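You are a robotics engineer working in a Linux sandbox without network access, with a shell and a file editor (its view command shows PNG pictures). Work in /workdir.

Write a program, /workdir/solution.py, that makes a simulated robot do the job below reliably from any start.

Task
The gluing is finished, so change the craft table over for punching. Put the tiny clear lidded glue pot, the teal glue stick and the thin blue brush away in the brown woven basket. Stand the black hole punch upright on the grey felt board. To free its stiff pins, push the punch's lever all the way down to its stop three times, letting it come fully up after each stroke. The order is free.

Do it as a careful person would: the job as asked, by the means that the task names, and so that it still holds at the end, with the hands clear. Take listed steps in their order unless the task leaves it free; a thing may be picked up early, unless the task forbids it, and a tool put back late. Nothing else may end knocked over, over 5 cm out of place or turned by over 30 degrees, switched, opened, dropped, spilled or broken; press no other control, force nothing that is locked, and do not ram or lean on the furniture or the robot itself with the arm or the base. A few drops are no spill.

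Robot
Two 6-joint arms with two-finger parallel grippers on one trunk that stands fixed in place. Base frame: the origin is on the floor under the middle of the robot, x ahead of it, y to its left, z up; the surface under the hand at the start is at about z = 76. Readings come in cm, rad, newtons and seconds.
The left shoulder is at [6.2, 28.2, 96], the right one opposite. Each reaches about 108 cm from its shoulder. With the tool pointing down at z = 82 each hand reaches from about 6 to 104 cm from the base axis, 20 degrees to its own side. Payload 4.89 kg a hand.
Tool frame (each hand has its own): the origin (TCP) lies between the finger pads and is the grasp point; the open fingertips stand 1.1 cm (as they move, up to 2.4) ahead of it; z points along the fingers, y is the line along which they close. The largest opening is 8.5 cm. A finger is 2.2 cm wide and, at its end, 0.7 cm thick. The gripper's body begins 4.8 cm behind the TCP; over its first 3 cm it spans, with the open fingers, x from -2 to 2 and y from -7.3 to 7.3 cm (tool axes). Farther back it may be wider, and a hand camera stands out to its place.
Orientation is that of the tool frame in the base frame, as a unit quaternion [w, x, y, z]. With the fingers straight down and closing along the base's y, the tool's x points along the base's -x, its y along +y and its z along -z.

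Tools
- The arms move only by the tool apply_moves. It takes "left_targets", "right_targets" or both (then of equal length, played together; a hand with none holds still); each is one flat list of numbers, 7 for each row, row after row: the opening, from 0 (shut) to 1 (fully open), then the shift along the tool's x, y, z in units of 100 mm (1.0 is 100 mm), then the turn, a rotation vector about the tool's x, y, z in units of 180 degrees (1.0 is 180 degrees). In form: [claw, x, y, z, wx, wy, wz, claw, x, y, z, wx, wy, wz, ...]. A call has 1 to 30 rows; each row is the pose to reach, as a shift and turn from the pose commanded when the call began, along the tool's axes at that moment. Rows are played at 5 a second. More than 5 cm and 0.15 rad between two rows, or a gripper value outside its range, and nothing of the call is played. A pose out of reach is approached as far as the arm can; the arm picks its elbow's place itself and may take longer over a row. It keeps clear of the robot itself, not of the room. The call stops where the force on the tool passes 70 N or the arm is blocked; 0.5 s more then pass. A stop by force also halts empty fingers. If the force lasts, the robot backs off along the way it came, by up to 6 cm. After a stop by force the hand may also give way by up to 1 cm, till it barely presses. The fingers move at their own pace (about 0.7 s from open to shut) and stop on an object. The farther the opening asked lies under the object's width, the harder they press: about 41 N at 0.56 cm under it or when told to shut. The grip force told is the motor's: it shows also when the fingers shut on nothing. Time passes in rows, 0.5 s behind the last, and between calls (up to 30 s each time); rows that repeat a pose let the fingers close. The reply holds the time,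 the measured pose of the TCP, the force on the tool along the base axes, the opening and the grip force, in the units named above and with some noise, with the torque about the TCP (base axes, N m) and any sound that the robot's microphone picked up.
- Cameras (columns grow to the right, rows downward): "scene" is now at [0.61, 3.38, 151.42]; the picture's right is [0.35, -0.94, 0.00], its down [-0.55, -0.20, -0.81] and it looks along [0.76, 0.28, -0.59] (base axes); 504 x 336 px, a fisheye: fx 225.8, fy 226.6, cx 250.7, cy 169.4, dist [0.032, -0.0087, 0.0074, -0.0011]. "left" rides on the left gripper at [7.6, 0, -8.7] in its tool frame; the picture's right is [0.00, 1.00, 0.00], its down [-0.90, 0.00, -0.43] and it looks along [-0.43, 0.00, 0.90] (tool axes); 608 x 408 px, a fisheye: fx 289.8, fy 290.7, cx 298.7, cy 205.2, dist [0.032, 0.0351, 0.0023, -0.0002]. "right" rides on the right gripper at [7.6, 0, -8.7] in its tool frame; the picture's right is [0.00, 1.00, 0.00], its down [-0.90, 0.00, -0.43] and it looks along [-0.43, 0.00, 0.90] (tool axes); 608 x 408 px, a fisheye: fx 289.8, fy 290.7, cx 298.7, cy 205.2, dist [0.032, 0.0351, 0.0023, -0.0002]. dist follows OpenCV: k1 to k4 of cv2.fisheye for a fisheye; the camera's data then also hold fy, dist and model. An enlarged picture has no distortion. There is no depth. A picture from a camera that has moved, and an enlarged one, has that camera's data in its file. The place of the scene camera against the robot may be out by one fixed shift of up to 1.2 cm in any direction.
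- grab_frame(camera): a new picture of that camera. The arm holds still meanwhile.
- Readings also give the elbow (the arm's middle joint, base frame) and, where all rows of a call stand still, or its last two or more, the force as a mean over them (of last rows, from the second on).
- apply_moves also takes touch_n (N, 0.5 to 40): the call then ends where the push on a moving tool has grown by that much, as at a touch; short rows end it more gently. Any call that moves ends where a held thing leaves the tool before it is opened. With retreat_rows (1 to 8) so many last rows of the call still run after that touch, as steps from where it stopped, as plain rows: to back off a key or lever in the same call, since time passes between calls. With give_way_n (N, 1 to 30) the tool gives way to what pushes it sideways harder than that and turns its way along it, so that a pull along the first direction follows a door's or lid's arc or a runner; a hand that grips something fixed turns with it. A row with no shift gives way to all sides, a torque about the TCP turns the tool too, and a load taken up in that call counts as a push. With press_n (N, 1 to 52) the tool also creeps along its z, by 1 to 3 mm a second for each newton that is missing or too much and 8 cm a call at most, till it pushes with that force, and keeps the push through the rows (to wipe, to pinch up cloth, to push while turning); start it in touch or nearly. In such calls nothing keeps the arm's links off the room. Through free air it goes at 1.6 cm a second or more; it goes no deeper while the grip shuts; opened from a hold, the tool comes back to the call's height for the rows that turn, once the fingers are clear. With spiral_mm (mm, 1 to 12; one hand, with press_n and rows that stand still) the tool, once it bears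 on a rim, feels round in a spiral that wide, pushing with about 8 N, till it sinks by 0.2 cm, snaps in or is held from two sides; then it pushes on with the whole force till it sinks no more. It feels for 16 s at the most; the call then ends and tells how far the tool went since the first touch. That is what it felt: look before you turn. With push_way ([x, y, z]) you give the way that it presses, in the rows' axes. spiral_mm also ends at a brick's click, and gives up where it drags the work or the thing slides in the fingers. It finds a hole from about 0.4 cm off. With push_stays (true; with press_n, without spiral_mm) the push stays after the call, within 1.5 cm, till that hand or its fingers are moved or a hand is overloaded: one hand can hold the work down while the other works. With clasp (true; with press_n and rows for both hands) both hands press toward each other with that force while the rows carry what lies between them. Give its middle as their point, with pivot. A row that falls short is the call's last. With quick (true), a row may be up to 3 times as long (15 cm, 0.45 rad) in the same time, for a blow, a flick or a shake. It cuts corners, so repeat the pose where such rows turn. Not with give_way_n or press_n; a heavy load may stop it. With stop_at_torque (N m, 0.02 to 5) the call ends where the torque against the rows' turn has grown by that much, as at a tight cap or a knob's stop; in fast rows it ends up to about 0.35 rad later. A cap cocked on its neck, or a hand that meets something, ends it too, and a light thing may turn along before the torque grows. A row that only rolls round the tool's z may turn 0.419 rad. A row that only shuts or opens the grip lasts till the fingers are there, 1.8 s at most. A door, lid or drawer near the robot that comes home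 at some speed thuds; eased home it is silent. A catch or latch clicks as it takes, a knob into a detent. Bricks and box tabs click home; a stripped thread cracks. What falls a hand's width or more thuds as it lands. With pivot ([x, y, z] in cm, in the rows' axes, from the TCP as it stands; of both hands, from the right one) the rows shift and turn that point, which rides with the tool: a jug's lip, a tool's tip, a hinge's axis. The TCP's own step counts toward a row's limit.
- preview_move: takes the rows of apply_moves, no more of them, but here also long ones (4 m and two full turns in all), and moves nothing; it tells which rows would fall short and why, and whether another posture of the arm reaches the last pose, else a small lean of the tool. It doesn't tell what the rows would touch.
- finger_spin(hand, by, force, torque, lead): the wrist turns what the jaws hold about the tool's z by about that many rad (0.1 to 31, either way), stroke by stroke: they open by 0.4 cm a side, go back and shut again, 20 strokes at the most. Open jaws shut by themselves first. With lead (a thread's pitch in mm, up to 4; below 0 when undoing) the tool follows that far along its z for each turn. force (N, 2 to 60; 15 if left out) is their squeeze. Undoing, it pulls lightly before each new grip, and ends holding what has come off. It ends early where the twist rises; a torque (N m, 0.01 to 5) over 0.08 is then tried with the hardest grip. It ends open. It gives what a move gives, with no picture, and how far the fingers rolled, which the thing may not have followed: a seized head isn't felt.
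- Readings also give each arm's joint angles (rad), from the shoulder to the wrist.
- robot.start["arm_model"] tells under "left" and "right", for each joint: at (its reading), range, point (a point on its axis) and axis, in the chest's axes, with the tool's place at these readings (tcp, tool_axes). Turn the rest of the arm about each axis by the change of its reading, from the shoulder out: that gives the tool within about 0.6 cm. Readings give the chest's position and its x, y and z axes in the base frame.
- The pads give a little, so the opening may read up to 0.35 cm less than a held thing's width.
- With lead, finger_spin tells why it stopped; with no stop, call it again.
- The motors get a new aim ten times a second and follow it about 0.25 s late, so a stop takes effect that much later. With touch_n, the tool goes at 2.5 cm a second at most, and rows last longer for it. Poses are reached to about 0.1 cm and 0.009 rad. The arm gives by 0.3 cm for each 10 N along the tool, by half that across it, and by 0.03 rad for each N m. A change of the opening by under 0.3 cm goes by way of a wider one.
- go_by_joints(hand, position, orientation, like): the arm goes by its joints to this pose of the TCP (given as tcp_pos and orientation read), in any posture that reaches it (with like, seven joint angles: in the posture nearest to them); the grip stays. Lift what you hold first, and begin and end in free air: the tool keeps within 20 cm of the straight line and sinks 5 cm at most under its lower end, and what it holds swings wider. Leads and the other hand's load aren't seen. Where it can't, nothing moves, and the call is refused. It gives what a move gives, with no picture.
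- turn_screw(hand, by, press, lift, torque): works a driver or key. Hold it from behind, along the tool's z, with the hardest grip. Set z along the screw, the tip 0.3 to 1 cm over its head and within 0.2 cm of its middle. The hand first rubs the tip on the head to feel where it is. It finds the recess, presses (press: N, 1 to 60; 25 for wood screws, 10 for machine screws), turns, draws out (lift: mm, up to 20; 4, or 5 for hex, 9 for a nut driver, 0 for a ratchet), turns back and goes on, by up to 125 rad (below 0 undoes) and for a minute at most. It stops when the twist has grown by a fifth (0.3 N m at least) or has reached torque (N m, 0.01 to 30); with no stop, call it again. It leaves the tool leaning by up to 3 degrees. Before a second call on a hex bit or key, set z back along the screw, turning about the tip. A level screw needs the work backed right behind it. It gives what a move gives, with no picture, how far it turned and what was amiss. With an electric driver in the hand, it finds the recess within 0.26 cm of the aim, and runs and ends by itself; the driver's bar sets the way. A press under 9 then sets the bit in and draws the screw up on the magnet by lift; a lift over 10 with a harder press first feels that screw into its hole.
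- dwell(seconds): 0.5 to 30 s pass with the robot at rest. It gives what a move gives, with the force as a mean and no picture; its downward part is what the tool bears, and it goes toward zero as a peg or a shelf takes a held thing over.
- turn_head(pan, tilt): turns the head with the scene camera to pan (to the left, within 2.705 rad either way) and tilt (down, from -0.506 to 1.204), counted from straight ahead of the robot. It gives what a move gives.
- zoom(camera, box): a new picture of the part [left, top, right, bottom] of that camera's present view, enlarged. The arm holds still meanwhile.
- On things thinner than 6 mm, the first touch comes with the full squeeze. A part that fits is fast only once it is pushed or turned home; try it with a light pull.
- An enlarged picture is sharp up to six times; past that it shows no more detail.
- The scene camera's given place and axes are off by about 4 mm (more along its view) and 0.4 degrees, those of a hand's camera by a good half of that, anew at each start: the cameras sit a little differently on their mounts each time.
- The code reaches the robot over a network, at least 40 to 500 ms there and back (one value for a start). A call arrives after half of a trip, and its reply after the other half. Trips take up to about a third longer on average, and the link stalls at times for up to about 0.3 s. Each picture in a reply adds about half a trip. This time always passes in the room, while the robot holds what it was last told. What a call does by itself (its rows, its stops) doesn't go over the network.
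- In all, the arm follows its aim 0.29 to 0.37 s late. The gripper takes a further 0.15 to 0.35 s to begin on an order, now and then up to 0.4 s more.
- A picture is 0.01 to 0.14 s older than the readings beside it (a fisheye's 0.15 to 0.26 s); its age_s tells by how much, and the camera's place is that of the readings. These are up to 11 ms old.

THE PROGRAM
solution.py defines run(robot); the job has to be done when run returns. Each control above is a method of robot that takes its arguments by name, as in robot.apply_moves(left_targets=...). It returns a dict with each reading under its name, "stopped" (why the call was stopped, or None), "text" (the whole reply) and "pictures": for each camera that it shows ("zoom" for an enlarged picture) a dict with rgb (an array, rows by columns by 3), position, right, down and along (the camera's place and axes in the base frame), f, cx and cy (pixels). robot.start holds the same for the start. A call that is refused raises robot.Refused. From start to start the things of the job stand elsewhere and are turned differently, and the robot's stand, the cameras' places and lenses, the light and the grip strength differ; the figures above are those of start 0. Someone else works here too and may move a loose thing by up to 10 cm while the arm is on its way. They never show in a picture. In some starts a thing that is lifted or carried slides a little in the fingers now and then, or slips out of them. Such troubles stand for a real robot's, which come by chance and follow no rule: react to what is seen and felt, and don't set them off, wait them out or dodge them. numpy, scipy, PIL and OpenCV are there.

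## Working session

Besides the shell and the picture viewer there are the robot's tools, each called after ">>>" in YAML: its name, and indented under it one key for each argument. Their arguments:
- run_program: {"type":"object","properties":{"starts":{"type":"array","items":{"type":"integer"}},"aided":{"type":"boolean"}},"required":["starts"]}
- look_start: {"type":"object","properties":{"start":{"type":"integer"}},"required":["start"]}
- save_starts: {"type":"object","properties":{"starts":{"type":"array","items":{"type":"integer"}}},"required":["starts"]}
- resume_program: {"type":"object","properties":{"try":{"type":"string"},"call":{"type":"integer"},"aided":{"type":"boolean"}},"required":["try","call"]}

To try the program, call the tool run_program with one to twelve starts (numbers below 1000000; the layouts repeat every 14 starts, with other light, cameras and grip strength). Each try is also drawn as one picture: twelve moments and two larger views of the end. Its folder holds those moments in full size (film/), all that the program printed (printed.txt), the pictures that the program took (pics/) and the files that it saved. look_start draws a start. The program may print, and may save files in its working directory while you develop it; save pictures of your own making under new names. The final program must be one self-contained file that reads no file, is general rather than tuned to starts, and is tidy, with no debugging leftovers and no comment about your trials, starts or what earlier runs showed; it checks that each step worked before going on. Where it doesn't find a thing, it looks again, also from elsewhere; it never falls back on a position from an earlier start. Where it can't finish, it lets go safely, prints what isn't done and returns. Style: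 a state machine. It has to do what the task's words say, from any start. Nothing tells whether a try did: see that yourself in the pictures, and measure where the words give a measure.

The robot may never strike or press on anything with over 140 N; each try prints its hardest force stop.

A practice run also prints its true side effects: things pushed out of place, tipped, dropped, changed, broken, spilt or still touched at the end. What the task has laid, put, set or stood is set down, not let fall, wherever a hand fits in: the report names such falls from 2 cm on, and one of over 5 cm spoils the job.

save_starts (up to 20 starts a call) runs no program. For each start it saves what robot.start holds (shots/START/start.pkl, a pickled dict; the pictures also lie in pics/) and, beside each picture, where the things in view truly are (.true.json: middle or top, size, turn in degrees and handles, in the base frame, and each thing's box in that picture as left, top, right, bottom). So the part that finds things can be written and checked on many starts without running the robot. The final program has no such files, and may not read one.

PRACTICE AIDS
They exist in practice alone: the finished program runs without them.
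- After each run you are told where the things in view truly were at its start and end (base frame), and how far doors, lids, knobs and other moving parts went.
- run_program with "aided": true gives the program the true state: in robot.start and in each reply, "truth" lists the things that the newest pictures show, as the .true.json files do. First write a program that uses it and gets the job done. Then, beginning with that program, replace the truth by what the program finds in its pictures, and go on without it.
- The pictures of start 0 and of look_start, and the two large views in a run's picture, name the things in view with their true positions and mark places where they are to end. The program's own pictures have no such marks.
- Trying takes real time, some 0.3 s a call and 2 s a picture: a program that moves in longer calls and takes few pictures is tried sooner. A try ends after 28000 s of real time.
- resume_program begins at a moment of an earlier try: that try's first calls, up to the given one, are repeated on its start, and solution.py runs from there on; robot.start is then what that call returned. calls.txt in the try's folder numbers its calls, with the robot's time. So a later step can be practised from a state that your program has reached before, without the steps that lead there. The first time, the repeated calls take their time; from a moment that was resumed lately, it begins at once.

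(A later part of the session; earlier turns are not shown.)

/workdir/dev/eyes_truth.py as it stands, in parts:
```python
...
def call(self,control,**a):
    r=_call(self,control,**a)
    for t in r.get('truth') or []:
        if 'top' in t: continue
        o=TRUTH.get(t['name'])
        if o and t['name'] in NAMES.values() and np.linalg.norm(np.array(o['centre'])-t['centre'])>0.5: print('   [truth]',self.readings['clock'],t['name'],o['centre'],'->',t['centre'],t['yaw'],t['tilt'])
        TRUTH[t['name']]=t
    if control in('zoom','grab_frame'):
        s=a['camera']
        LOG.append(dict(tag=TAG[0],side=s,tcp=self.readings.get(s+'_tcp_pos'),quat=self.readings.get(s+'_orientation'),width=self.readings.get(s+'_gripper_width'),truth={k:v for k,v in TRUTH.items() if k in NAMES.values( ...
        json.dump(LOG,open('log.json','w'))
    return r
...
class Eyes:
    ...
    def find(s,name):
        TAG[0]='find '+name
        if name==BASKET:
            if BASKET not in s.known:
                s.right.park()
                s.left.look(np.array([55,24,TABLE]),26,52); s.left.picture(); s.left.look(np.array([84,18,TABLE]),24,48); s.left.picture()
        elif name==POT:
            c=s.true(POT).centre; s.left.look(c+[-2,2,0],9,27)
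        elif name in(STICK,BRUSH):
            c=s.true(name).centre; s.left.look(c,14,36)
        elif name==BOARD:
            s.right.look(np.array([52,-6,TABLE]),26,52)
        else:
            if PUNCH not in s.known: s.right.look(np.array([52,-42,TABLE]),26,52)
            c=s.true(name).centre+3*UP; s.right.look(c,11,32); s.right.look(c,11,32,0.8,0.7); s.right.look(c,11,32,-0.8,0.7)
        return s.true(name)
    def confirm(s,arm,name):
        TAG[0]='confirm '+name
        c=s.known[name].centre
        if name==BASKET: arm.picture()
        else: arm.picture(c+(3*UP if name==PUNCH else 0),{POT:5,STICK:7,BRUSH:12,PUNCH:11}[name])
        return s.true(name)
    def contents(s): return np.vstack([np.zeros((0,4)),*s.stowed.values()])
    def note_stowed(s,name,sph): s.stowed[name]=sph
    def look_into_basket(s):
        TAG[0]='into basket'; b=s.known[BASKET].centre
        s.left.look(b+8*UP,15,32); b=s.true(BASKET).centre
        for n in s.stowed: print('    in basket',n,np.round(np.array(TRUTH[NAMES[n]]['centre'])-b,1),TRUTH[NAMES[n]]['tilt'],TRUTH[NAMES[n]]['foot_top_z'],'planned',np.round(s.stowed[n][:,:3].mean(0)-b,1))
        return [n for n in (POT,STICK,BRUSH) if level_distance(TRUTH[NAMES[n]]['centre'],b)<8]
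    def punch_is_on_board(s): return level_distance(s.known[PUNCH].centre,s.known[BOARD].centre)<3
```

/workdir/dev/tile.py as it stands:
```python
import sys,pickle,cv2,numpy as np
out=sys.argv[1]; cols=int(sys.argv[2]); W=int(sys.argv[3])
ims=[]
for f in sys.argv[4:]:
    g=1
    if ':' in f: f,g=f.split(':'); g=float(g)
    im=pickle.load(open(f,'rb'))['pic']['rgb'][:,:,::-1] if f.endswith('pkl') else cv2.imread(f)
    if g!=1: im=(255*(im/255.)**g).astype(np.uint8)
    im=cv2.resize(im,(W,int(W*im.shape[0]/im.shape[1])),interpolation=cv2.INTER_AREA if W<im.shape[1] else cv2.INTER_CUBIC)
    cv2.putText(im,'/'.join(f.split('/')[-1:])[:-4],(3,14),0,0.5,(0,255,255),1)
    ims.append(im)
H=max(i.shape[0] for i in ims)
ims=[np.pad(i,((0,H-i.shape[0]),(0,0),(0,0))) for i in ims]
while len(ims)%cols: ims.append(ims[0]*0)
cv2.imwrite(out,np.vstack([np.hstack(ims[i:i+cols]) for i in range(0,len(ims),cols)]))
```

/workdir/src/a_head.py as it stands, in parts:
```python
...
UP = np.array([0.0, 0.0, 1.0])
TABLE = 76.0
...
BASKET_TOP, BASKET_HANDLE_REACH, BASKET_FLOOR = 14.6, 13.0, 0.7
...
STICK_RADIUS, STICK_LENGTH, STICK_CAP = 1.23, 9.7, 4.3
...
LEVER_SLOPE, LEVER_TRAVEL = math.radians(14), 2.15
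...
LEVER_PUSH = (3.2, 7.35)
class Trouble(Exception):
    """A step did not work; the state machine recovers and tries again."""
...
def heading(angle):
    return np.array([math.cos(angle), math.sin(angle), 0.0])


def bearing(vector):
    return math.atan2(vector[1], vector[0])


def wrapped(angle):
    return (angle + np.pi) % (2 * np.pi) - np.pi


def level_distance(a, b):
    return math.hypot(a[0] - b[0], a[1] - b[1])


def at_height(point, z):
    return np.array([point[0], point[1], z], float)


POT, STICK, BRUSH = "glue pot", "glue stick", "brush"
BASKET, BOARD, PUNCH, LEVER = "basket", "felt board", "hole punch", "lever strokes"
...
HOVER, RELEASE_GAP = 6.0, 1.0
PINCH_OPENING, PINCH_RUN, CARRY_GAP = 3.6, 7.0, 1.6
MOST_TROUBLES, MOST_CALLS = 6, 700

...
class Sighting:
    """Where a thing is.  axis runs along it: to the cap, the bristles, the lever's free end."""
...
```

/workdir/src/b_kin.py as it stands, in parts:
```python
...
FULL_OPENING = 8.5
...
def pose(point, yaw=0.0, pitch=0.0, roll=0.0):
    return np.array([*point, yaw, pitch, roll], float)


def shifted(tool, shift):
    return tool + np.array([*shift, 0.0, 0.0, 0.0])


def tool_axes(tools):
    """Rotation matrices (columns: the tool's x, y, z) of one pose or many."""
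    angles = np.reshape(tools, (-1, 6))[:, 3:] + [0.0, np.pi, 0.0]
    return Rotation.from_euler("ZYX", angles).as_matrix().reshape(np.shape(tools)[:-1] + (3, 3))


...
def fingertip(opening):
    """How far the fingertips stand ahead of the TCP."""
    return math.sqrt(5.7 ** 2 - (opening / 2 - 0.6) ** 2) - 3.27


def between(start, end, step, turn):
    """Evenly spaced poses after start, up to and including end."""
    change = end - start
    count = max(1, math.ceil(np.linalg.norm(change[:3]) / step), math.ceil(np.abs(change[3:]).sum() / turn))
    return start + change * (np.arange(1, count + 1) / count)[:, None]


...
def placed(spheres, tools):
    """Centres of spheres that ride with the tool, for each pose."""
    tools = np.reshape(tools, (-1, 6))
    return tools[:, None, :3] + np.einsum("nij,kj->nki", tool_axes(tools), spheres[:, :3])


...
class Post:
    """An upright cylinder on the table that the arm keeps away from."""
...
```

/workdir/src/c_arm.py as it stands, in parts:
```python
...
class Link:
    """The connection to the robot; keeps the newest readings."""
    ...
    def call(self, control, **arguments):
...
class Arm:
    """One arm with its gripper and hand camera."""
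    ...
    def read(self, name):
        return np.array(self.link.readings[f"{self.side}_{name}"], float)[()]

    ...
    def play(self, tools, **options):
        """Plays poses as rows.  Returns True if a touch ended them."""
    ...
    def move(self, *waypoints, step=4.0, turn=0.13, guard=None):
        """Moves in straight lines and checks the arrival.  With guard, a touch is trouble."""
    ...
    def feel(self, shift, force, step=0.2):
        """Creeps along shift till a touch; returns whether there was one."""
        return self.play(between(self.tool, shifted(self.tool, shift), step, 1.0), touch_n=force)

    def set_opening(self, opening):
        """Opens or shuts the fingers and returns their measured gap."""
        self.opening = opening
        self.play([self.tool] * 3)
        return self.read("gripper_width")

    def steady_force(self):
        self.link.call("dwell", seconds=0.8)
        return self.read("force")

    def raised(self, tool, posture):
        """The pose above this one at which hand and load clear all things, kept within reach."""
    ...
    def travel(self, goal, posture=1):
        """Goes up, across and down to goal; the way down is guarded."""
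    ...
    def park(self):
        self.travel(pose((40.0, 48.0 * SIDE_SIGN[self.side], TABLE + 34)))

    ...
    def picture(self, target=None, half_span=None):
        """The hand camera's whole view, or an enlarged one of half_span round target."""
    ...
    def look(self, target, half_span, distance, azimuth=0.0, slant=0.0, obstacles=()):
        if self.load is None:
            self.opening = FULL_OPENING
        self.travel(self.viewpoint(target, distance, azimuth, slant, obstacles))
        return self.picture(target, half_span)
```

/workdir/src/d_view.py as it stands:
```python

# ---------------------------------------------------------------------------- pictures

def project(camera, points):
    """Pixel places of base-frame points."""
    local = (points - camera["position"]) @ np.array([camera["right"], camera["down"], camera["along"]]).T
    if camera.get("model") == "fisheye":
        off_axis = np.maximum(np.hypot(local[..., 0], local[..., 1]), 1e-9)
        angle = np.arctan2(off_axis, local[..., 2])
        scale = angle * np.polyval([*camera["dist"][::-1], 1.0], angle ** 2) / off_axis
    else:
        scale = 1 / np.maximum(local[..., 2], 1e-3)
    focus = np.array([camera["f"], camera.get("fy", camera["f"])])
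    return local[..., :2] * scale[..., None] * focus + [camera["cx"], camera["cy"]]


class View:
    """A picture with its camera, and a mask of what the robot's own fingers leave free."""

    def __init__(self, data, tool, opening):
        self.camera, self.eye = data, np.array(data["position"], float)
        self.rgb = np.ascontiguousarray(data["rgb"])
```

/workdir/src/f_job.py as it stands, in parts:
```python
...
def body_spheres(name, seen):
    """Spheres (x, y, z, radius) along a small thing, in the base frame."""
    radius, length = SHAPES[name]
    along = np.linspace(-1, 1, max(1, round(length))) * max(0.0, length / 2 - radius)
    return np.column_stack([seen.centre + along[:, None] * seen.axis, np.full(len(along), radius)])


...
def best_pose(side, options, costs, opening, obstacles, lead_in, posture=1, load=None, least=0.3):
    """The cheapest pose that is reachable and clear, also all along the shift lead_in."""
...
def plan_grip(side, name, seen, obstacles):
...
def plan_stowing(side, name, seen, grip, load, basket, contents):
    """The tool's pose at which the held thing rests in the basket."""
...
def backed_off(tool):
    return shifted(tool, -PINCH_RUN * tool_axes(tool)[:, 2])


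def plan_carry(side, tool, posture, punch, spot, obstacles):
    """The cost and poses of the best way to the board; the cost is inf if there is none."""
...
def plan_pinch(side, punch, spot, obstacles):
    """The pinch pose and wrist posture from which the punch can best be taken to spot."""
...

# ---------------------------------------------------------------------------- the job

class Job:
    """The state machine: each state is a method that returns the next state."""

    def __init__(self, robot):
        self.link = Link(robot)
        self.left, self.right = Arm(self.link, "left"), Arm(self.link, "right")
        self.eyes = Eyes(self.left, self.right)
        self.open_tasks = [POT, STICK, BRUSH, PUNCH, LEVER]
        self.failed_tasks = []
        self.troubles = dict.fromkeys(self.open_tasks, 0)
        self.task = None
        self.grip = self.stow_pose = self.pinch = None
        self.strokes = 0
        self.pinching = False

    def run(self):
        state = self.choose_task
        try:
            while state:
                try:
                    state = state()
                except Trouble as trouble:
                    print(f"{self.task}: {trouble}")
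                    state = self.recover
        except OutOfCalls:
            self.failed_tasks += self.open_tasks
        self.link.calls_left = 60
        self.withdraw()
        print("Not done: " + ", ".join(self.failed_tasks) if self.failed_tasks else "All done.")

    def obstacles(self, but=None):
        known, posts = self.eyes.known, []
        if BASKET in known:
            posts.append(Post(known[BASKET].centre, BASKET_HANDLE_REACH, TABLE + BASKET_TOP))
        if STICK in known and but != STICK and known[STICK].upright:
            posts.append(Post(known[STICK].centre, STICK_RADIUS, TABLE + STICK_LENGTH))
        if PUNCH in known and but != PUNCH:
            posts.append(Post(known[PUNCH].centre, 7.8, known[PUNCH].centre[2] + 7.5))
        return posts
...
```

```bash
cd /workdir; head -c 3000 runs/006_start0/printed.txt; echo; head -130 runs/006_start0/calls.txt | cut -c1-150; ls runs/006_start0/pics | wc -l; cat runs/008_start0/printed.txt | head -60
```

```text
   [truth] 27.3 glue pot [84.1, 29.2, 77.2] -> [84.1, 29.2, 81.2] -178.0 2
   [truth] 32.0 glue pot [84.1, 29.2, 81.2] -> [51.7, 30.8, 94.7] -154.0 3
   [truth] 38.0 glue pot [51.8, 30.8, 94.7] -> [51.8, 31.0, 84.8] -154.0 3
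   [truth] 40.9 glue pot [51.8, 31.0, 84.8] -> [51.7, 31.0, 79.2] -154.0 3
   [truth] 43.4 glue pot [51.7, 31.0, 79.2] -> [51.7, 31.0, 77.8] -154.0 3
    in basket glue pot [2.1 0.  1.7] 0 [76.7, 78.8] planned [2.1 0.  1.8]
   [truth] 67.5 glue stick [63.4, 17.2, 80.9] -> [63.4, 17.3, 84.9] 177.0 0
   [truth] 71.4 glue stick [63.4, 17.3, 84.9] -> [47.5, 31.1, 98.2] 179.0 0
   [truth] 77.4 glue stick [47.5, 31.1, 98.2] -> [47.5, 31.1, 88.4] 179.0 0
   [truth] 80.2 glue stick [47.5, 31.1, 88.4] -> [47.5, 31.1, 83.0] 179.0 0
   [truth] 82.7 glue stick [47.5, 31.1, 83.0] -> [47.5, 31.1, 81.6] 179.0 0
    in basket glue pot [2.1 0.  1.7] 0 [76.7, 78.8] planned [2.1 0.  1.8]
    in basket glue stick [-2.1  0.   5.5] 0 [76.7, 86.4] planned [-2.1  0.   5.7]
brush: it slipped out of the fingers
brush: the fingers closed to 0.0 cm
brush: the fingers closed to 0.0 cm
brush: the fingers closed to 0.0 cm
   [truth] 223.8 glue brush [78.2, 9.9, 76.7] -> [78.2, 9.8, 80.6] 31.0 168
   [truth] 228.5 glue brush [78.2, 9.8, 80.6] -> [55.5, 26.4, 99.1] 92.0 139
   [truth] 230.0 glue brush [55.5, 26.4, 99.1] -> [51.4, 29.3, 100.4] 105.0 131
   [truth] 236.0 glue brush [51.3, 29.3, 100.4] -> [51.3, 29.4, 90.6] 105.0 131
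   [truth] 238.9 glue brush [51.3, 29.4, 90.6] -> [51.4, 29.4, 85.2] 105.0 131
   [truth] 241.5 glue brush [51.4, 29.4, 85.2] -> [51.4, 29.4, 83.6] 105.0 132
   [truth] 243.2 glue brush [51.4, 29.4, 83.6] -> [50.8, 29.5, 82.4] 99.0 134
    in basket glue pot [2.1 0.  1.7] 0 [76.7, 78.8] planned [2.1 0.  1.8]
    in basket glue stick [-2.1  0.   5.5] 0 [76.7, 86.4] planned [-2.1  0.   5.7]
    in basket brush [ 1.2 -1.6  6.4] 134 [76.4, 88.4] planned [ 1.7 -1.7  7.6]
   [truth] 293.3 hole punch [59.6, -32.6, 78.1] -> [59.6, -32.6, 80.9] -99.0 1
   [truth] 298.4 hole punch [59.6, -32.6, 80.9] -> [49.0, -4.1, 80.8] -99.0 1
   [truth] 300.8 hole punch [49.0, -4.1, 80.8] -> [49.1, -3.9, 79.2] -99.0 1
hole punch: the right hand fell short of its aim
while backing off: the right hand fell short of its aim
hole punch: stopped in row 4 (right hand): the force on the tool passed its limit at 614 N (the readings are from after the stop); the commanded pose is now the measured one
   [truth] 312.7 hole punch [49.1, -3.9, 79.1] -> [51.3, -2.7, 79.1] -95.0 0
   [truth] 312.7 felt ironing board [49.0, -4.0, 76.6] -> [51.7, -2.3, 76.6] -84.0 0
   [truth] 313.9 hole punch [51.3, -2.7, 79.1] -> [55.5, -3.8, 79.1] -102.0 0
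while backing off: stopped in row 3 (right hand): the force on the tool passed its limit at 145 N (the readings are from after the stop); the commanded pose is now the measured one
hole punch: stopped in row 2 (right hand): the force on the tool passed its limit at 190 N (the readings are from after the stop); the commanded pose is
1 3.1 s apply_moves
2 4.8 s apply_moves
3 4.9 s zoom
4 5.0 s grab_frame
5 7.2 s apply_moves
6 7.3 s zoom
7 7.5 s grab_frame
8 9.8 s apply_moves
9 11.6 s apply_moves
10 11.7 s zoom
11 13.3 s apply_moves
12 18.4 s apply_moves
13 18.5 s zoom
14 20.4 s apply_moves
15 23.7 s apply_moves
16 25.6 s apply_moves
17 27.3 s apply_moves
18 32.0 s apply_moves
19 32.1 s grab_frame
20 33.3 s apply_moves
21 38.0 s apply_moves
22 40.9 s apply_moves
23 43.4 s apply_moves
24 45.1 s apply_moves
25 46.6 s apply_moves
26 49.1 s apply_moves
27 51.6 s apply_moves
28 51.7 s zoom
29 53.9 s apply_moves
30 54.0 s zoom
31 55.7 s apply_moves
32 58.4 s apply_moves
33 58.5 s zoom
34 60.2 s apply_moves
35 63.5 s apply_moves
36 65.8 s apply_moves
37 67.5 s apply_moves
38 71.4 s apply_moves
39 71.5 s grab_frame
40 72.7 s apply_moves
41 77.4 s apply_moves
42 80.2 s apply_moves
43 82.7 s apply_moves
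44 84.4 s apply_moves
45 85.9 s apply_moves
46 87.8 s apply_moves
47 90.1 s apply_moves
48 90.2 s zoom
49 93.2 s apply_moves
50 93.2 s zoom
51 95.6 s apply_moves
52 100.9 s apply_moves
53 101.0 s zoom
54 103.0 s apply_moves
55 105.8 s apply_moves
56 108.7 s apply_moves
57 109.8 s apply_moves
58 111.7 s apply_moves
59 113.3 s apply_moves
60 116.0 s apply_moves
61 117.1 s apply_moves
62 120.2 s apply_moves
63 120.5 s zoom
64 122.8 s apply_moves
65 128.1 s apply_moves
66 128.2 s zoom
67 130.2 s apply_moves
68 133.0 s apply_moves
69 135.7 s apply_moves
70 136.8 s apply_moves
71 138.7 s apply_moves
72 140.8 s apply_moves
73 143.8 s apply_moves
74 144.8 s apply_moves
75 148.3 s apply_moves
76 148.4 s zoom
77 150.8 s apply_moves
78 156.1 s apply_moves
79 156.2 s zoom
80 158.2 s apply_moves
81 160.9 s apply_moves
82 163.7 s apply_moves
83 164.8 s apply_moves
84 166.9 s apply_moves
85 169.0 s apply_moves
86 171.7 s apply_moves
87 172.8 s apply_moves
88 175.9 s apply_moves
89 176.0 s zoom
90 178.4 s apply_moves
91 183.7 s apply_moves
92 183.8 s zoom
93 185.8 s apply_moves
94 188.6 s apply_moves
95 191.3 s apply_moves
96 192.4 s apply_moves
97 194.5 s apply_moves
98 196.8 s apply_moves
99 199.5 s apply_moves
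100 200.6 s apply_moves
101 203.7 s apply_moves
102 203.8 s zoom
103 206.2 s apply_moves
104 211.5 s apply_moves
105 211.6 s zoom
106 213.6 s apply_moves
107 216.3 s apply_moves
108 219.2 s apply_moves
109 220.2 s apply_moves
110 222.1 s apply_moves
111 223.8 s apply_moves
112 228.5 s apply_moves
113 230.0 s apply_moves
114 230.1 s grab_frame
115 231.3 s apply_moves
116 236.0 s apply_moves
117 238.9 s apply_moves
118 241.5 s apply_moves
119 243.2 s apply_moves
120 244.7 s apply_moves
121 246.4 s apply_moves
122 251.9 s apply_moves
123 252.0 s zoom
124 254.4 s apply_moves
125 257.8 s apply_moves
126 257.9 s zoom
127 260.9 s apply_moves
128 261.0 s zoom
129 263.3 s apply_moves
130 263.4 s zoom
66
GBJ None [61.97, -34.04, 99.97] [-0.173, 0.031, 0.0, 2.166, 0.377, -1.401, 1.529] (array([-0.17 ,  0.032,  0.   ,  2.164,  0.377, -1.405,  1.529]), np.float64(115.5)) 4.2
-4 83 right hand would fall short: row 12, 13, 14, 15, 16, 17, 18 (row 12: the arm would meet the robot's body; short by 1.2 cm and 0.0 rad; no clear posture reaches the last pose from here; it do
-15 83 right hand would fall short: row 15, 16, 17, 18 (row 15: the arm would meet the robot's body; short by 0.4 cm and 0.0 rad; no clear posture reaches the last pose from here; it does with the 
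-25 83 right hand would fall short: row 12, 13, 14, 15, 16, 17, 18 (row 12: the arm would meet the robot's body; short by 2.2 cm and 0.0 rad; no clear posture reaches the last pose from here; it do
-35 83 right hand would fall short: row 7, 8, 9, 10, 11, 12, 13, 14, 15, 16, 17, 18 (row 7: the arm would meet the robot's body; short by 1.5 cm and 0.0 rad; no clear posture reaches the last pose 
-45 83 right hand would fall short: row 7, 8, 9, 10, 11, 12, 13, 14, 15, 16, 17, 18 (row 7: the arm would meet the robot's body; short by 2.0 cm and 0.0 rad; no clear posture reaches the last pose 
-55 83 right hand would fall short: row 10, 11, 12, 13, 14, 15, 16, 17, 18 (row 10: the arm would meet the robot's body; short by 1.7 cm and 0.0 rad; no clear posture reaches the last pose from her
-65 83 right hand would fall short: row 15, 16, 17, 18 (row 15: the arm would meet the robot's body; short by 0.5 cm and 0.0 rad; another posture of the arm reaches the last pose)
GBJ None [45.03, -45.0, 110.01] [-0.429, -0.295, 0.0, 1.927, 1.63, 1.567, -0.426] (array([-0.426, -0.295,  0.   ,  1.929,  1.634,  1.571, -0.426]), np.float64(134.2)) 9.1
STOP stopped in row 9 (left hand): the force on the tool changed by as much as was asked; the commanded pose now lies on the row's line, as far along as the tool got
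0 p_pos=[81.73,11.73,78.79] force=[0.4,0.2,1.6] orque=[0.0,0.03,0.01] width=2.52 force=0.2
p_pos=[81.71,11.74,78.88] force=[0.0,0.0,0.0] orque=[0.02,0.02,0.02] width=2.52 force=0.1
p_pos=[81.74,11.72,78.97] force=[-0.5,-0.6,1.7] orque=[-0.02,0.02,0.0] width=0.48 force=37.5
p_pos=[81.68,11.74,81.84] force=[0.2,-0.5,0.8] orque=[0.02,-0.02,0.0] width=0.48 force=37.7
    [78.3, 9.6, 79.6] 32.0 7
STOP stopped in row 6 (left hand): the force on the tool changed by as much as was asked; the commanded pose now lies on the row's line, as far along as the tool got
    [78.2, 9.7, 76.6] 32.0 30
STOP stopped in row 8 (left hand): the force on the tool changed by as much as was asked; the commanded pose now lies on the row's line, as far along as the tool got
1 p_pos=[81.56,11.84,78.79] force=[0.8,0.0,0.6] orque=[-0.01,0.03,-0.01] width=2.44 force=0.1
p_pos=[81.56,11.84,78.79] force=[0.4,0.2,-0.2] orque=[0.0,0.01,0.02] width=2.44 force=0.1
p_pos=[81.56,11.84,78.81] force=[-0.7,-0.1,1.2] orque=[0.01,-0.02,-0.03] width=0.55 force=37.7
p_pos=[81.65,11.86,81.63] force=[1.1,-0.2,-0.5] orque=[-0.03,-0.01,0.05] width=0.55 force=37.6
    [78.3, 9.7, 79.5] 32.0 4
    [78.3, 9.6, 76.6] 32.0 30
STOP stopped in row 8 (left hand): the force on the tool changed by as much as was asked; the commanded pose now lies on the row's line, as far along as the tool got
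2 p_pos=[81.72,11.74,78.77] force=[0.0,-0.7,1.0] orque=[-0.03,0.04,0.01] width=2.49 force=0.1
p_pos=[81.63,11.72,78.89] force=[0.1,-0.1,0.2] orque=[-0.04,0.01,0.04] width=2.49 force=0.1
p_pos=[81.63,11.72,78.89] force=[-0.1,0.1,0.2] orque=[0.0,-0.04,0.03] width=0.52 force=38.1
p_pos=[81.71,11.73,81.89] force=[0.0,-0.8,0.1] orque=[0.02,-0.01,-0.01] width=0.49 force=37.5
    [78.3, 9.6, 79.7] 32.0 4
    [78.2, 9.7, 76.6] 32.0 30
STOP stopped in row 9 (left hand): the force on the tool changed by as much as was asked; the commanded pose now lies on the row's line, as far along as the tool got
3 p_pos=[74.44,7.34,78.78] force=[0.3,-0.8,0.7] orque=[0.02,0.01,-0.03] width=2.49 force=0.1
p_pos=[74.44,7.33,78.78] force=[0.2,0.5,-0.1] orque=[-0.04,0.01,-0.01] width=2.49 force=0.0
p_pos=[74.39,7.43,78.86] force=[0.4,0.8,2.0] orque=[0.08,-0.11,-0.01] width=0.38 force=36.2
p_pos=[74.38,7.28,81.82] force=[0.9,0.3,0.3] orque=[0.03,-0.02,-0.01] width=0.38 force=36.5
    [78.2, 9.6, 79.6] 32.0 3
    [78.1, 9.8, 76.6] 32.0 30
```

```bash
cd /workdir; ls runs/006_start0/pics/*.png | head -40 | tr '\n' ' '; python3 -c "
import json
L=json.load(open('runs/006_start0/log.json'))
for i,l in enumerate(L[:34]): print(i,l['tag'],l['side'],l['tcp'])
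"; P=runs/006_start0/pics; python3 dev/tile.py dev/t.png 4 480 $(ls $P/*.png | sed -n '4,15p'); ls -la --time-style=full-iso runs/004_start1 | head -20
```

```text
runs/006_start0/pics/000_left.png runs/006_start0/pics/000_right.png runs/006_start0/pics/000_scene.png runs/006_start0/pics/003_zoom.png runs/006_start0/pics/004_left.png runs/006_start0/pics/007_zoom.png runs/006_start0/pics/008_left.png runs/006_start0/pics/012_zoom.png runs/006_start0/pics/016_zoom.png runs/006_start0/pics/024_left.png runs/006_start0/pics/036_zoom.png runs/006_start0/pics/038_zoom.png runs/006_start0/pics/042_zoom.png runs/006_start0/pics/050_left.png runs/006_start0/pics/062_zoom.png runs/006_start0/pics/065_zoom.png runs/006_start0/pics/069_zoom.png runs/006_start0/pics/081_zoom.png runs/006_start0/pics/085_zoom.png runs/006_start0/pics/098_zoom.png runs/006_start0/pics/101_zoom.png runs/006_start0/pics/114_zoom.png runs/006_start0/pics/117_zoom.png runs/006_start0/pics/129_zoom.png runs/006_start0/pics/133_zoom.png runs/006_start0/pics/143_left.png runs/006_start0/pics/154_zoom.png runs/006_start0/pics/157_zoom.png runs/006_start0/pics/159_zoom.png runs/006_start0/pics/161_zoom.png runs/006_start0/pics/164_zoom.png runs/006_start0/pics/166_zoom.png runs/006_start0/pics/172_zoom.png 0 find basket left [59.32, 24.0, 117.23]
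1 find basket left [59.32, 24.0, 117.23]
2 find basket left [77.05, 17.9, 112.73]
3 find basket left [77.05, 17.9, 112.73]
4 find glue pot left [84.78, 31.06, 93.85]
5 confirm glue pot left [84.13, 29.23, 85.41]
6 confirm basket left [51.68, 30.88, 96.86]
7 into basket left [53.89, 31.03, 105.38]
8 find glue stick left [67.82, 17.25, 106.08]
9 confirm glue stick left [63.3, 17.43, 91.52]
10 confirm basket left [47.48, 31.13, 102.96]
11 into basket left [53.78, 31.18, 105.14]
12 find brush left [77.38, 9.48, 101.94]
13 confirm brush left [74.28, 7.08, 84.65]
14 find brush left [77.26, 9.76, 102.08]
15 confirm brush left [74.25, 7.48, 84.79]
16 find brush left [77.09, 10.07, 102.1]
17 confirm brush left [73.97, 7.64, 84.89]
18 find brush left [77.31, 9.86, 102.21]
19 confirm brush left [74.14, 7.6, 84.9]
20 find brush left [77.26, 9.77, 102.28]
21 confirm brush left [74.08, 7.55, 84.65]
22 confirm basket left [51.71, 27.91, 105.38]
23 into basket left [53.81, 31.09, 105.23]
24 find felt board right [56.12, -6.0, 117.24]
25 find hole punch right [56.05, -42.2, 117.28]
26 find hole punch right [63.66, -32.46, 100.26]
27 find hole punch right [52.14, -40.11, 98.09]
28 find hole punch right [52.11, -25.1, 98.12]
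29 confirm hole punch right [48.91, -30.94, 84.55]
total 7736
drwxr-xr-x  4 agent agent    4096 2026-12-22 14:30:30.006071237 +0000 .
drwxr-xr-x 10 agent agent    4096 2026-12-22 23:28:26.280589757 +0000 ..
-rw-r--r--  1 agent agent    1274 1970-01-01 00:00:00.000000000 +0000 calls.txt
drwxr-xr-x  2 agent agent    4096 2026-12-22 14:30:29.978071236 +0000 film
-rw-r--r--  1 agent agent 1866997 1970-01-01 00:00:00.000000000 +0000 film.png
-rw-r--r--  1 agent agent  749247 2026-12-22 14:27:47.066064364 +0000 h0.pkl
-rw-r--r--  1 agent agent  749260 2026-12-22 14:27:51.562983058 +0000 h1.pkl
-rw-r--r--  1 agent agent  749265 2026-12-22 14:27:59.082064871 +0000 h2.pkl
-rw-r--r--  1 agent agent  749306 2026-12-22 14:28:04.530827544 +0000 h3.pkl
-rw-r--r--  1 agent agent  749288 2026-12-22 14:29:54.677396467 +0000 h4.pkl
-rw-r--r--  1 agent agent  749130 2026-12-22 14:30:02.796788204 +0000 h5.pkl
drwxr-xr-x  2 agent agent    4096 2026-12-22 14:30:02.785805496 +0000 pics
-rw-r--r--  1 agent agent    4253 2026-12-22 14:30:02.796788204 +0000 printed.txt
-rw-r--r--  1 agent agent  767015 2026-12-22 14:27:53.658503027 +0000 s0.pkl
-rw-r--r--  1 agent agent    6410 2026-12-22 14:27:32.259266761 +0000 solution.py
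-rw-r--r--  1 agent agent  749288 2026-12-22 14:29:52.095583240 +0000 tmp.pkl
```

View /workdir/dev/t.png

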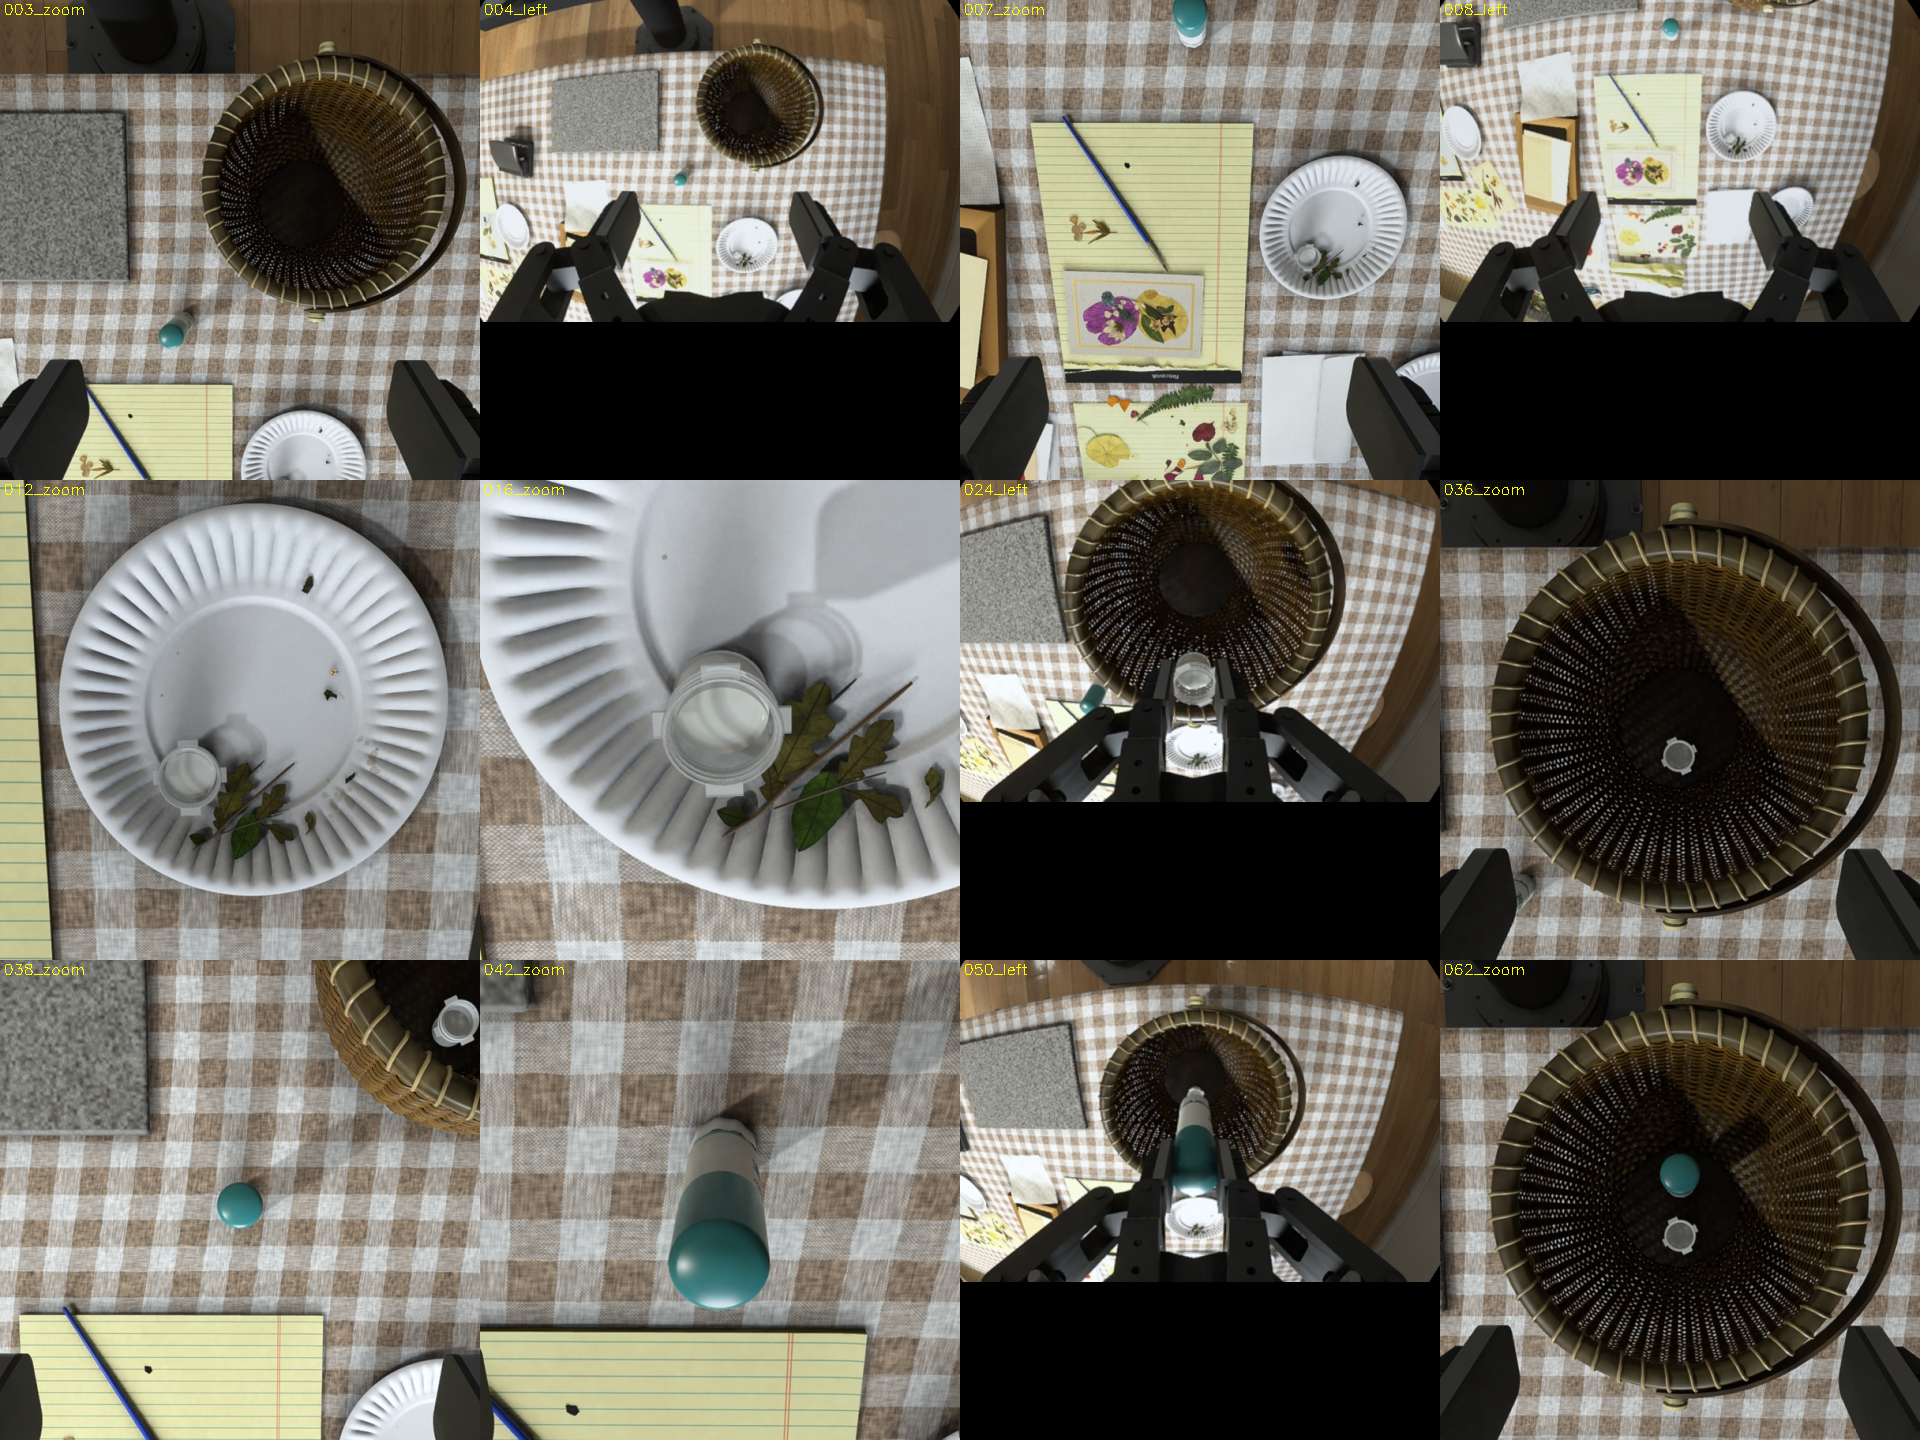

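```bash
cd /workdir; python3 - <<'EOF'
s=open('src/f_job.py').read()
i=s.index('# ---------------------------------------------------------------------------- the job')
s=s[:i]+'''# ---------------------------------------------------------------------------- the job

class Job:
    """The state machine: each state is a method that returns the next state."""

    def __init__(self, robot):
        self.link = Link(robot)
        self.left, self.right = Arm(self.link, "left"), Arm(self.link, "right")
        self.eyes = Eyes(self.left, self.right)
        self.open_tasks = [POT, STICK, BRUSH, PUNCH, LEVER]
        self.failed_tasks = []
        self.troubles = dict.fromkeys(self.open_tasks, 0)
        self.task = POT
        self.grip = self.stow_pose = self.pinch = self.push = None
        self.pinching = False
        self.lever_top, self.strokes = None, 0

    def run(self):
        state = self.choose_task
        while state:
            try:
                state = state()
            except Trouble as trouble:
                print(f"{self.task}: {trouble}")
                state = self.recover
            except OutOfCalls:
                self.link.calls_left = 60
                self.troubles = {task: max(count, MOST_TROUBLES) for task, count in self.troubles.items()}
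                state = self.recover
        print("Not done: " + ", ".join(self.failed_tasks) if self.failed_tasks else "All done.")

    @property
    def arm(self):
        return self.right if self.task in (PUNCH, LEVER) else self.left

    def obstacles(self, but=None):
        known, posts = self.eyes.known, []
        if BASKET in known:
            posts.append(Post(known[BASKET].centre, BASKET_HANDLE_REACH, TABLE + BASKET_TOP))
        if STICK in known and but != STICK and known[STICK].upright:
            posts.append(Post(known[STICK].centre, STICK_RADIUS, TABLE + STICK_LENGTH))
        if PUNCH in known and but != PUNCH:
            posts.append(Post(known[PUNCH].centre, 7.8, known[PUNCH].centre[2] + 7.5))
        return posts

    def choose_task(self):
        if not self.open_tasks:
            return None
        self.task = self.open_tasks[0]
        if self.troubles[self.task] >= MOST_TROUBLES:
            self.failed_tasks.append(self.open_tasks.pop(0))
            return self.choose_task
        return {PUNCH: self.find_punch, LEVER: self.find_lever}.get(self.task, self.find_thing)

    def task_done(self):
        self.open_tasks.remove(self.task)
        return self.choose_task

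    # ---- the three small things

    def find_thing(self):
        self.eyes.find(BASKET)
        self.eyes.find(self.task)
        return self.approach_thing

    def approach_thing(self):
        arm = self.left
        for _ in range(4):
            seen = self.eyes.known[self.task]
            self.grip = plan_grip(arm.side, self.task, seen, self.obstacles(but=self.task))
            arm.opening = FULL_OPENING
            arm.travel(shifted(self.grip.tool, HOVER * UP))
            closer = self.eyes.confirm(arm, self.task)
            if level_distance(closer.centre, seen.centre) < 1.0 and closer.upright == seen.upright:
                self.grip.tool = shifted(self.grip.tool, closer.centre - seen.centre)
                return self.grasp_thing
        raise Trouble("it keeps being somewhere else")

    def grasp_thing(self):
        arm, grip, seen = self.left, self.grip, self.eyes.known[self.task]
        arm.opening = grip.opening
        arm.move(shifted(grip.tool, HOVER * UP))
        if self.task == BRUSH:
            arm.move(shifted(grip.tool, 1.2 * UP), step=1.0, guard=3.0)
            if not arm.feel(-2.0 * UP, 2.0, step=0.15):
                raise Trouble("no surface was felt under it")
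            grip.tool[2] = arm.tool[2]
        else:
            arm.move(grip.tool, step=1.0, guard=3.0)
        width = arm.set_opening(0.0)
        if not 0.3 * grip.width < width < grip.width + 0.7:
            raise Trouble(f"the fingers closed to {width:.1f} cm")
        spheres = body_spheres(self.task, seen)
        arm.load = np.column_stack([(spheres[:, :3] - grip.tool[:3]) @ tool_axes(grip.tool), spheres[:, 3]])
        arm.move(shifted(arm.tool, 4 * UP), step=1.2)
        return self.carry_thing

    def carry_thing(self):
        arm, seen = self.left, self.eyes.known[self.task]
        for _ in range(4):
            basket = self.eyes.known[BASKET].centre
            self.stow_pose = plan_stowing(arm.side, self.task, seen, self.grip, arm.load, basket, self.eyes.contents())
            arm.travel(arm.raised(self.stow_pose, 1))
            if not arm.is_holding():
                raise Trouble("the fingers are empty")
            closer = self.eyes.confirm(arm, BASKET).centre
            if level_distance(closer, basket) < 1.5:
                self.stow_pose = shifted(self.stow_pose, closer - basket)
                return self.set_thing_down
        raise Trouble("the basket keeps being somewhere else")

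    def set_thing_down(self):
        arm = self.left
        goal = pose(self.stow_pose[:3], *arm.tool[3:])
        arm.move(pose(at_height(goal, arm.tool[2]), *goal[3:]))
        if not arm.feel(UP * (goal[2] + 1.5 - arm.tool[2]), 2.5, step=0.5):
            arm.feel(-2.1 * UP, 1.3)
        if arm.tool[2] > goal[2] + 3.0:
            raise Trouble("it met something above the basket's floor")
        self.eyes.note_stowed(self.task, np.column_stack([placed(arm.load, arm.tool)[0], arm.load[:, 3]]))
        self.let_go()
        return self.check_basket

    def let_go(self):
        """Opens the fingers just enough and draws the hand clear."""
        arm = self.arm
        arm.set_opening(PINCH_OPENING if self.pinching else min(FULL_OPENING, arm.read("gripper_width") + RELEASE_GAP))
        arm.load = None
        arm.move(shifted(arm.tool, -(PINCH_RUN if self.pinching else 1.5) * tool_axes(arm.tool)[:, 2]), step=1.0)
        self.pinching = False
        arm.move(arm.raised(arm.tool, arm.posture), step=2.0)

    def check_basket(self):
        if self.task not in self.eyes.look_into_basket():
            raise Trouble("it is not to be seen in the basket")
        return self.task_done

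    # ---- the punch

    def find_punch(self):
        self.left.park()
        self.eyes.find(BOARD)
        self.eyes.find(PUNCH)
        return self.task_done if self.eyes.punch_is_on_board() else self.approach_lever

    def approach_lever(self):
        arm, punch = self.right, self.eyes.known[PUNCH]
        self.pinch, posture = plan_pinch(arm.side, punch, self.eyes.known[BOARD].centre, self.obstacles(but=PUNCH))
        arm.opening = PINCH_OPENING
        arm.travel(backed_off(self.pinch), posture)
        closer = self.eyes.confirm(arm, PUNCH)
        if level_distance(closer.centre, punch.centre) > 1.0 or closer.axis @ punch.axis < 0.98:
            raise Trouble("it has been moved")
        self.eyes.known[PUNCH] = punch
        return self.pinch_lever

    def pinch_lever(self):
        arm = self.right
        self.pinching = True
        arm.move(pose(self.pinch[:3], *arm.tool[3:]), step=1.0, guard=4.0)
        width = arm.set_opening(0.0)
        if not 0.4 < width < 1.8:
            raise Trouble(f"the fingers closed to {width:.1f} cm")
        arm.load = np.zeros((0, 4))
        return self.carry_punch

    def carry_punch(self):
        arm, punch = self.right, self.eyes.known[PUNCH]
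        board = self.eyes.known[BOARD]
        _, way = plan_carry(arm.side, arm.tool, arm.posture, punch, board.centre, self.obstacles(but=PUNCH))
        if way is None:
            raise Trouble("there is no way to the board")
        turn = way[-1][3] - arm.tool[3]
        arm.move(way[0], step=0.8)
        arm.move(*way[1:], step=2.1, turn=0.1)
        self.eyes.known[PUNCH] = Sighting(board.centre, heading(bearing(punch.axis) + turn))
        self.eyes.confirm(arm, BOARD)
        return self.set_punch_down

    def set_punch_down(self):
        if not self.right.feel(-(CARRY_GAP + 0.8) * UP, 3.0, step=0.25):
            raise Trouble("the board was not felt under it")
        self.let_go()
        return self.check_punch

    def check_punch(self):
        self.eyes.find(BOARD)
        self.eyes.find(PUNCH)
        if not self.eyes.punch_is_on_board():
            raise Trouble("it does not stand on the board")
        return self.task_done

    # ---- the strokes

    def find_lever(self):
        arm, punch = self.right, self.eyes.known[PUNCH]
        top = punch.centre + LEVER_PUSH[0] * punch.axis + (LEVER_PUSH[1] + fingertip(0)) * UP
        options = [pose(top, wrapped(bearing(punch.axis) + turn)) for turn in np.arange(4) * np.pi / 2]
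        costs = [abs(tool[3]) * 0.3 + index % 2 for index, tool in enumerate(options)]
        self.push = best_pose(arm.side, options, costs, 0.0, self.obstacles(but=PUNCH), 4 * UP)
        arm.opening = 0.0
        arm.travel(shifted(self.push, 4 * UP))
        self.push = pose(self.push[:3], *arm.tool[3:])
        closer = self.eyes.confirm(arm, PUNCH)
        if level_distance(closer.centre, punch.centre) > 1.0:
            raise Trouble("the punch has been moved")
        arm.move(shifted(self.push, 0.8 * UP), step=1.0, guard=4.0)
        self.lever_top = self.touch_lever()
        return self.stroke_lever

    def touch_lever(self):
        """Touches the lever lightly and returns the TCP's height there."""
        if not self.right.feel(-1.6 * UP, 2.0, step=0.15):
            raise Trouble("the lever was not felt")
        return self.right.read("tcp_pos")[2]

    def push_to(self, z):
        """Aims the TCP at height z; returns the force and the height that it comes to."""
        arm = self.right
        goal = pose(at_height(arm.tool, z), *arm.tool[3:])
        arm.play([*between(arm.tool, goal, 0.45, 1.0), goal, goal])
        return arm.read("mean force")[2], arm.read("tcp_pos")[2]

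    def stroke_lever(self):
        """Pushes till more force moves the lever no further."""
        aim = self.lever_top - LEVER_TRAVEL - 1.0
        force, height = self.push_to(aim)
        at_stop = False
        while not at_stop and force < 52 and aim > self.lever_top - 6:
            aim -= 0.35
            earlier_force, earlier_height = force, height
            force, height = self.push_to(aim)
            print('   stroke', round(self.lever_top - self.push[2], 2), round(self.lever_top - height, 2), earlier_force, force, round(earlier_height - height, 2))
            at_stop = force > 25 and earlier_height - height < 0.08
        if not at_stop or self.lever_top - height < 0.7 * LEVER_TRAVEL:
            raise Trouble(f"the lever went down {self.lever_top - height:.1f} cm under {force:.0f} N")
        return self.release_lever

    def release_lever(self):
        self.right.move(shifted(self.push, 1.0 * UP), step=0.6)
        top = self.touch_lever()
        print('   top', round(top - self.lever_top, 2))
        if top < self.lever_top - 0.3:
            raise Trouble("the lever did not come up")
        self.strokes += 1
        if self.strokes < 3:
            return self.stroke_lever
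        self.right.move(self.right.raised(self.right.tool, self.right.posture), step=2.0)
        return self.task_done

    # ---- trouble

    def recover(self):
        """Decides how to go on after trouble, by what the hand still holds."""
        self.troubles[self.task] += 1
        if self.troubles[self.task] > MOST_TROUBLES + 3:
            return self.choose_task
        if not self.arm.is_holding():
            return self.back_off
        return self.carry_thing if self.task != PUNCH and self.troubles[self.task] < MOST_TROUBLES else self.put_down

    def put_down(self):
        """Sets the held thing down: a small one where it was taken, the punch where it is."""
        if not self.pinching:
            self.arm.travel(shifted(self.grip.tool, 3 * UP))
        self.arm.feel(-4.5 * UP, 3.0, step=0.25)
        return self.back_off

    def back_off(self):
        self.let_go()
        return self.choose_task


def run(robot):
    Job(robot).run()
'''
open('src/f_job.py','w').write(s)
s=open('src/c_arm.py').read()
s=s.replace('''    def steady_force(self):
        self.link.call("dwell", seconds=0.8)
        return self.read("force")
''','''    def is_holding(self):
        return self.load is not None and self.read("gripper_width") > 0.15
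''')
open('src/c_arm.py','w').write(s)
s=open('src/a_head.py').read()
s=s.replace("MOST_TROUBLES, MOST_CALLS = 6, 700","MOST_TROUBLES, MOST_CALLS = 4, 400")
open('src/a_head.py','w').write(s)
s=open('dev/eyes_truth.py').read()
s=s.replace("""        if name==BASKET: arm.picture()
""","""        if name==BASKET: arm.picture(); arm.picture(arm.tool[:3]-5*UP,14)
        elif name==BOARD: arm.picture(); arm.link.call('turn_head',pan=-0.1,tilt=0.95); arm.link.call('zoom',camera='scene',box=[170,90,330,250])
""")
s=s.replace("""            if PUNCH not in s.known: s.right.look(np.array([52,-42,TABLE]),26,52)""","""            if PUNCH not in s.known: s.right.look(np.array([52,-42,TABLE]),26,52)""")
s=s.replace("""            s.right.look(np.array([52,-6,TABLE]),26,52)
""","""            s.right.look(np.array([52,-6,TABLE]),26,52)
            if BOARD not in s.known: s.right.link.call('turn_head',pan=-0.1,tilt=0.95); s.right.link.call('zoom',camera='scene',box=[170,90,330,250])
""")
s=s.replace("""    for t in r.get('truth') or []:""","""    if r.get('stopped') and 'as much as was asked' not in r['stopped']: print('   [stop]',r['clock'],r['stopped'])
    for k in r:
        if 'sound' in k: print('   [sound]',r['clock'],r[k])
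    for t in r.get('truth') or []:""")
open('dev/eyes_truth.py','w').write(s)
EOF
cat > build_aided.sh <<'EOF'
cat src/a_head.py src/b_kin.py src/c_arm.py src/d_view.py dev/eyes_truth.py src/f_job.py > solution.py; python3 -m py_compile solution.py && rm -rf __pycache__
EOF
mv build_aided.sh dev/; sh dev/build_aided.sh
```

```text
(no output)
```

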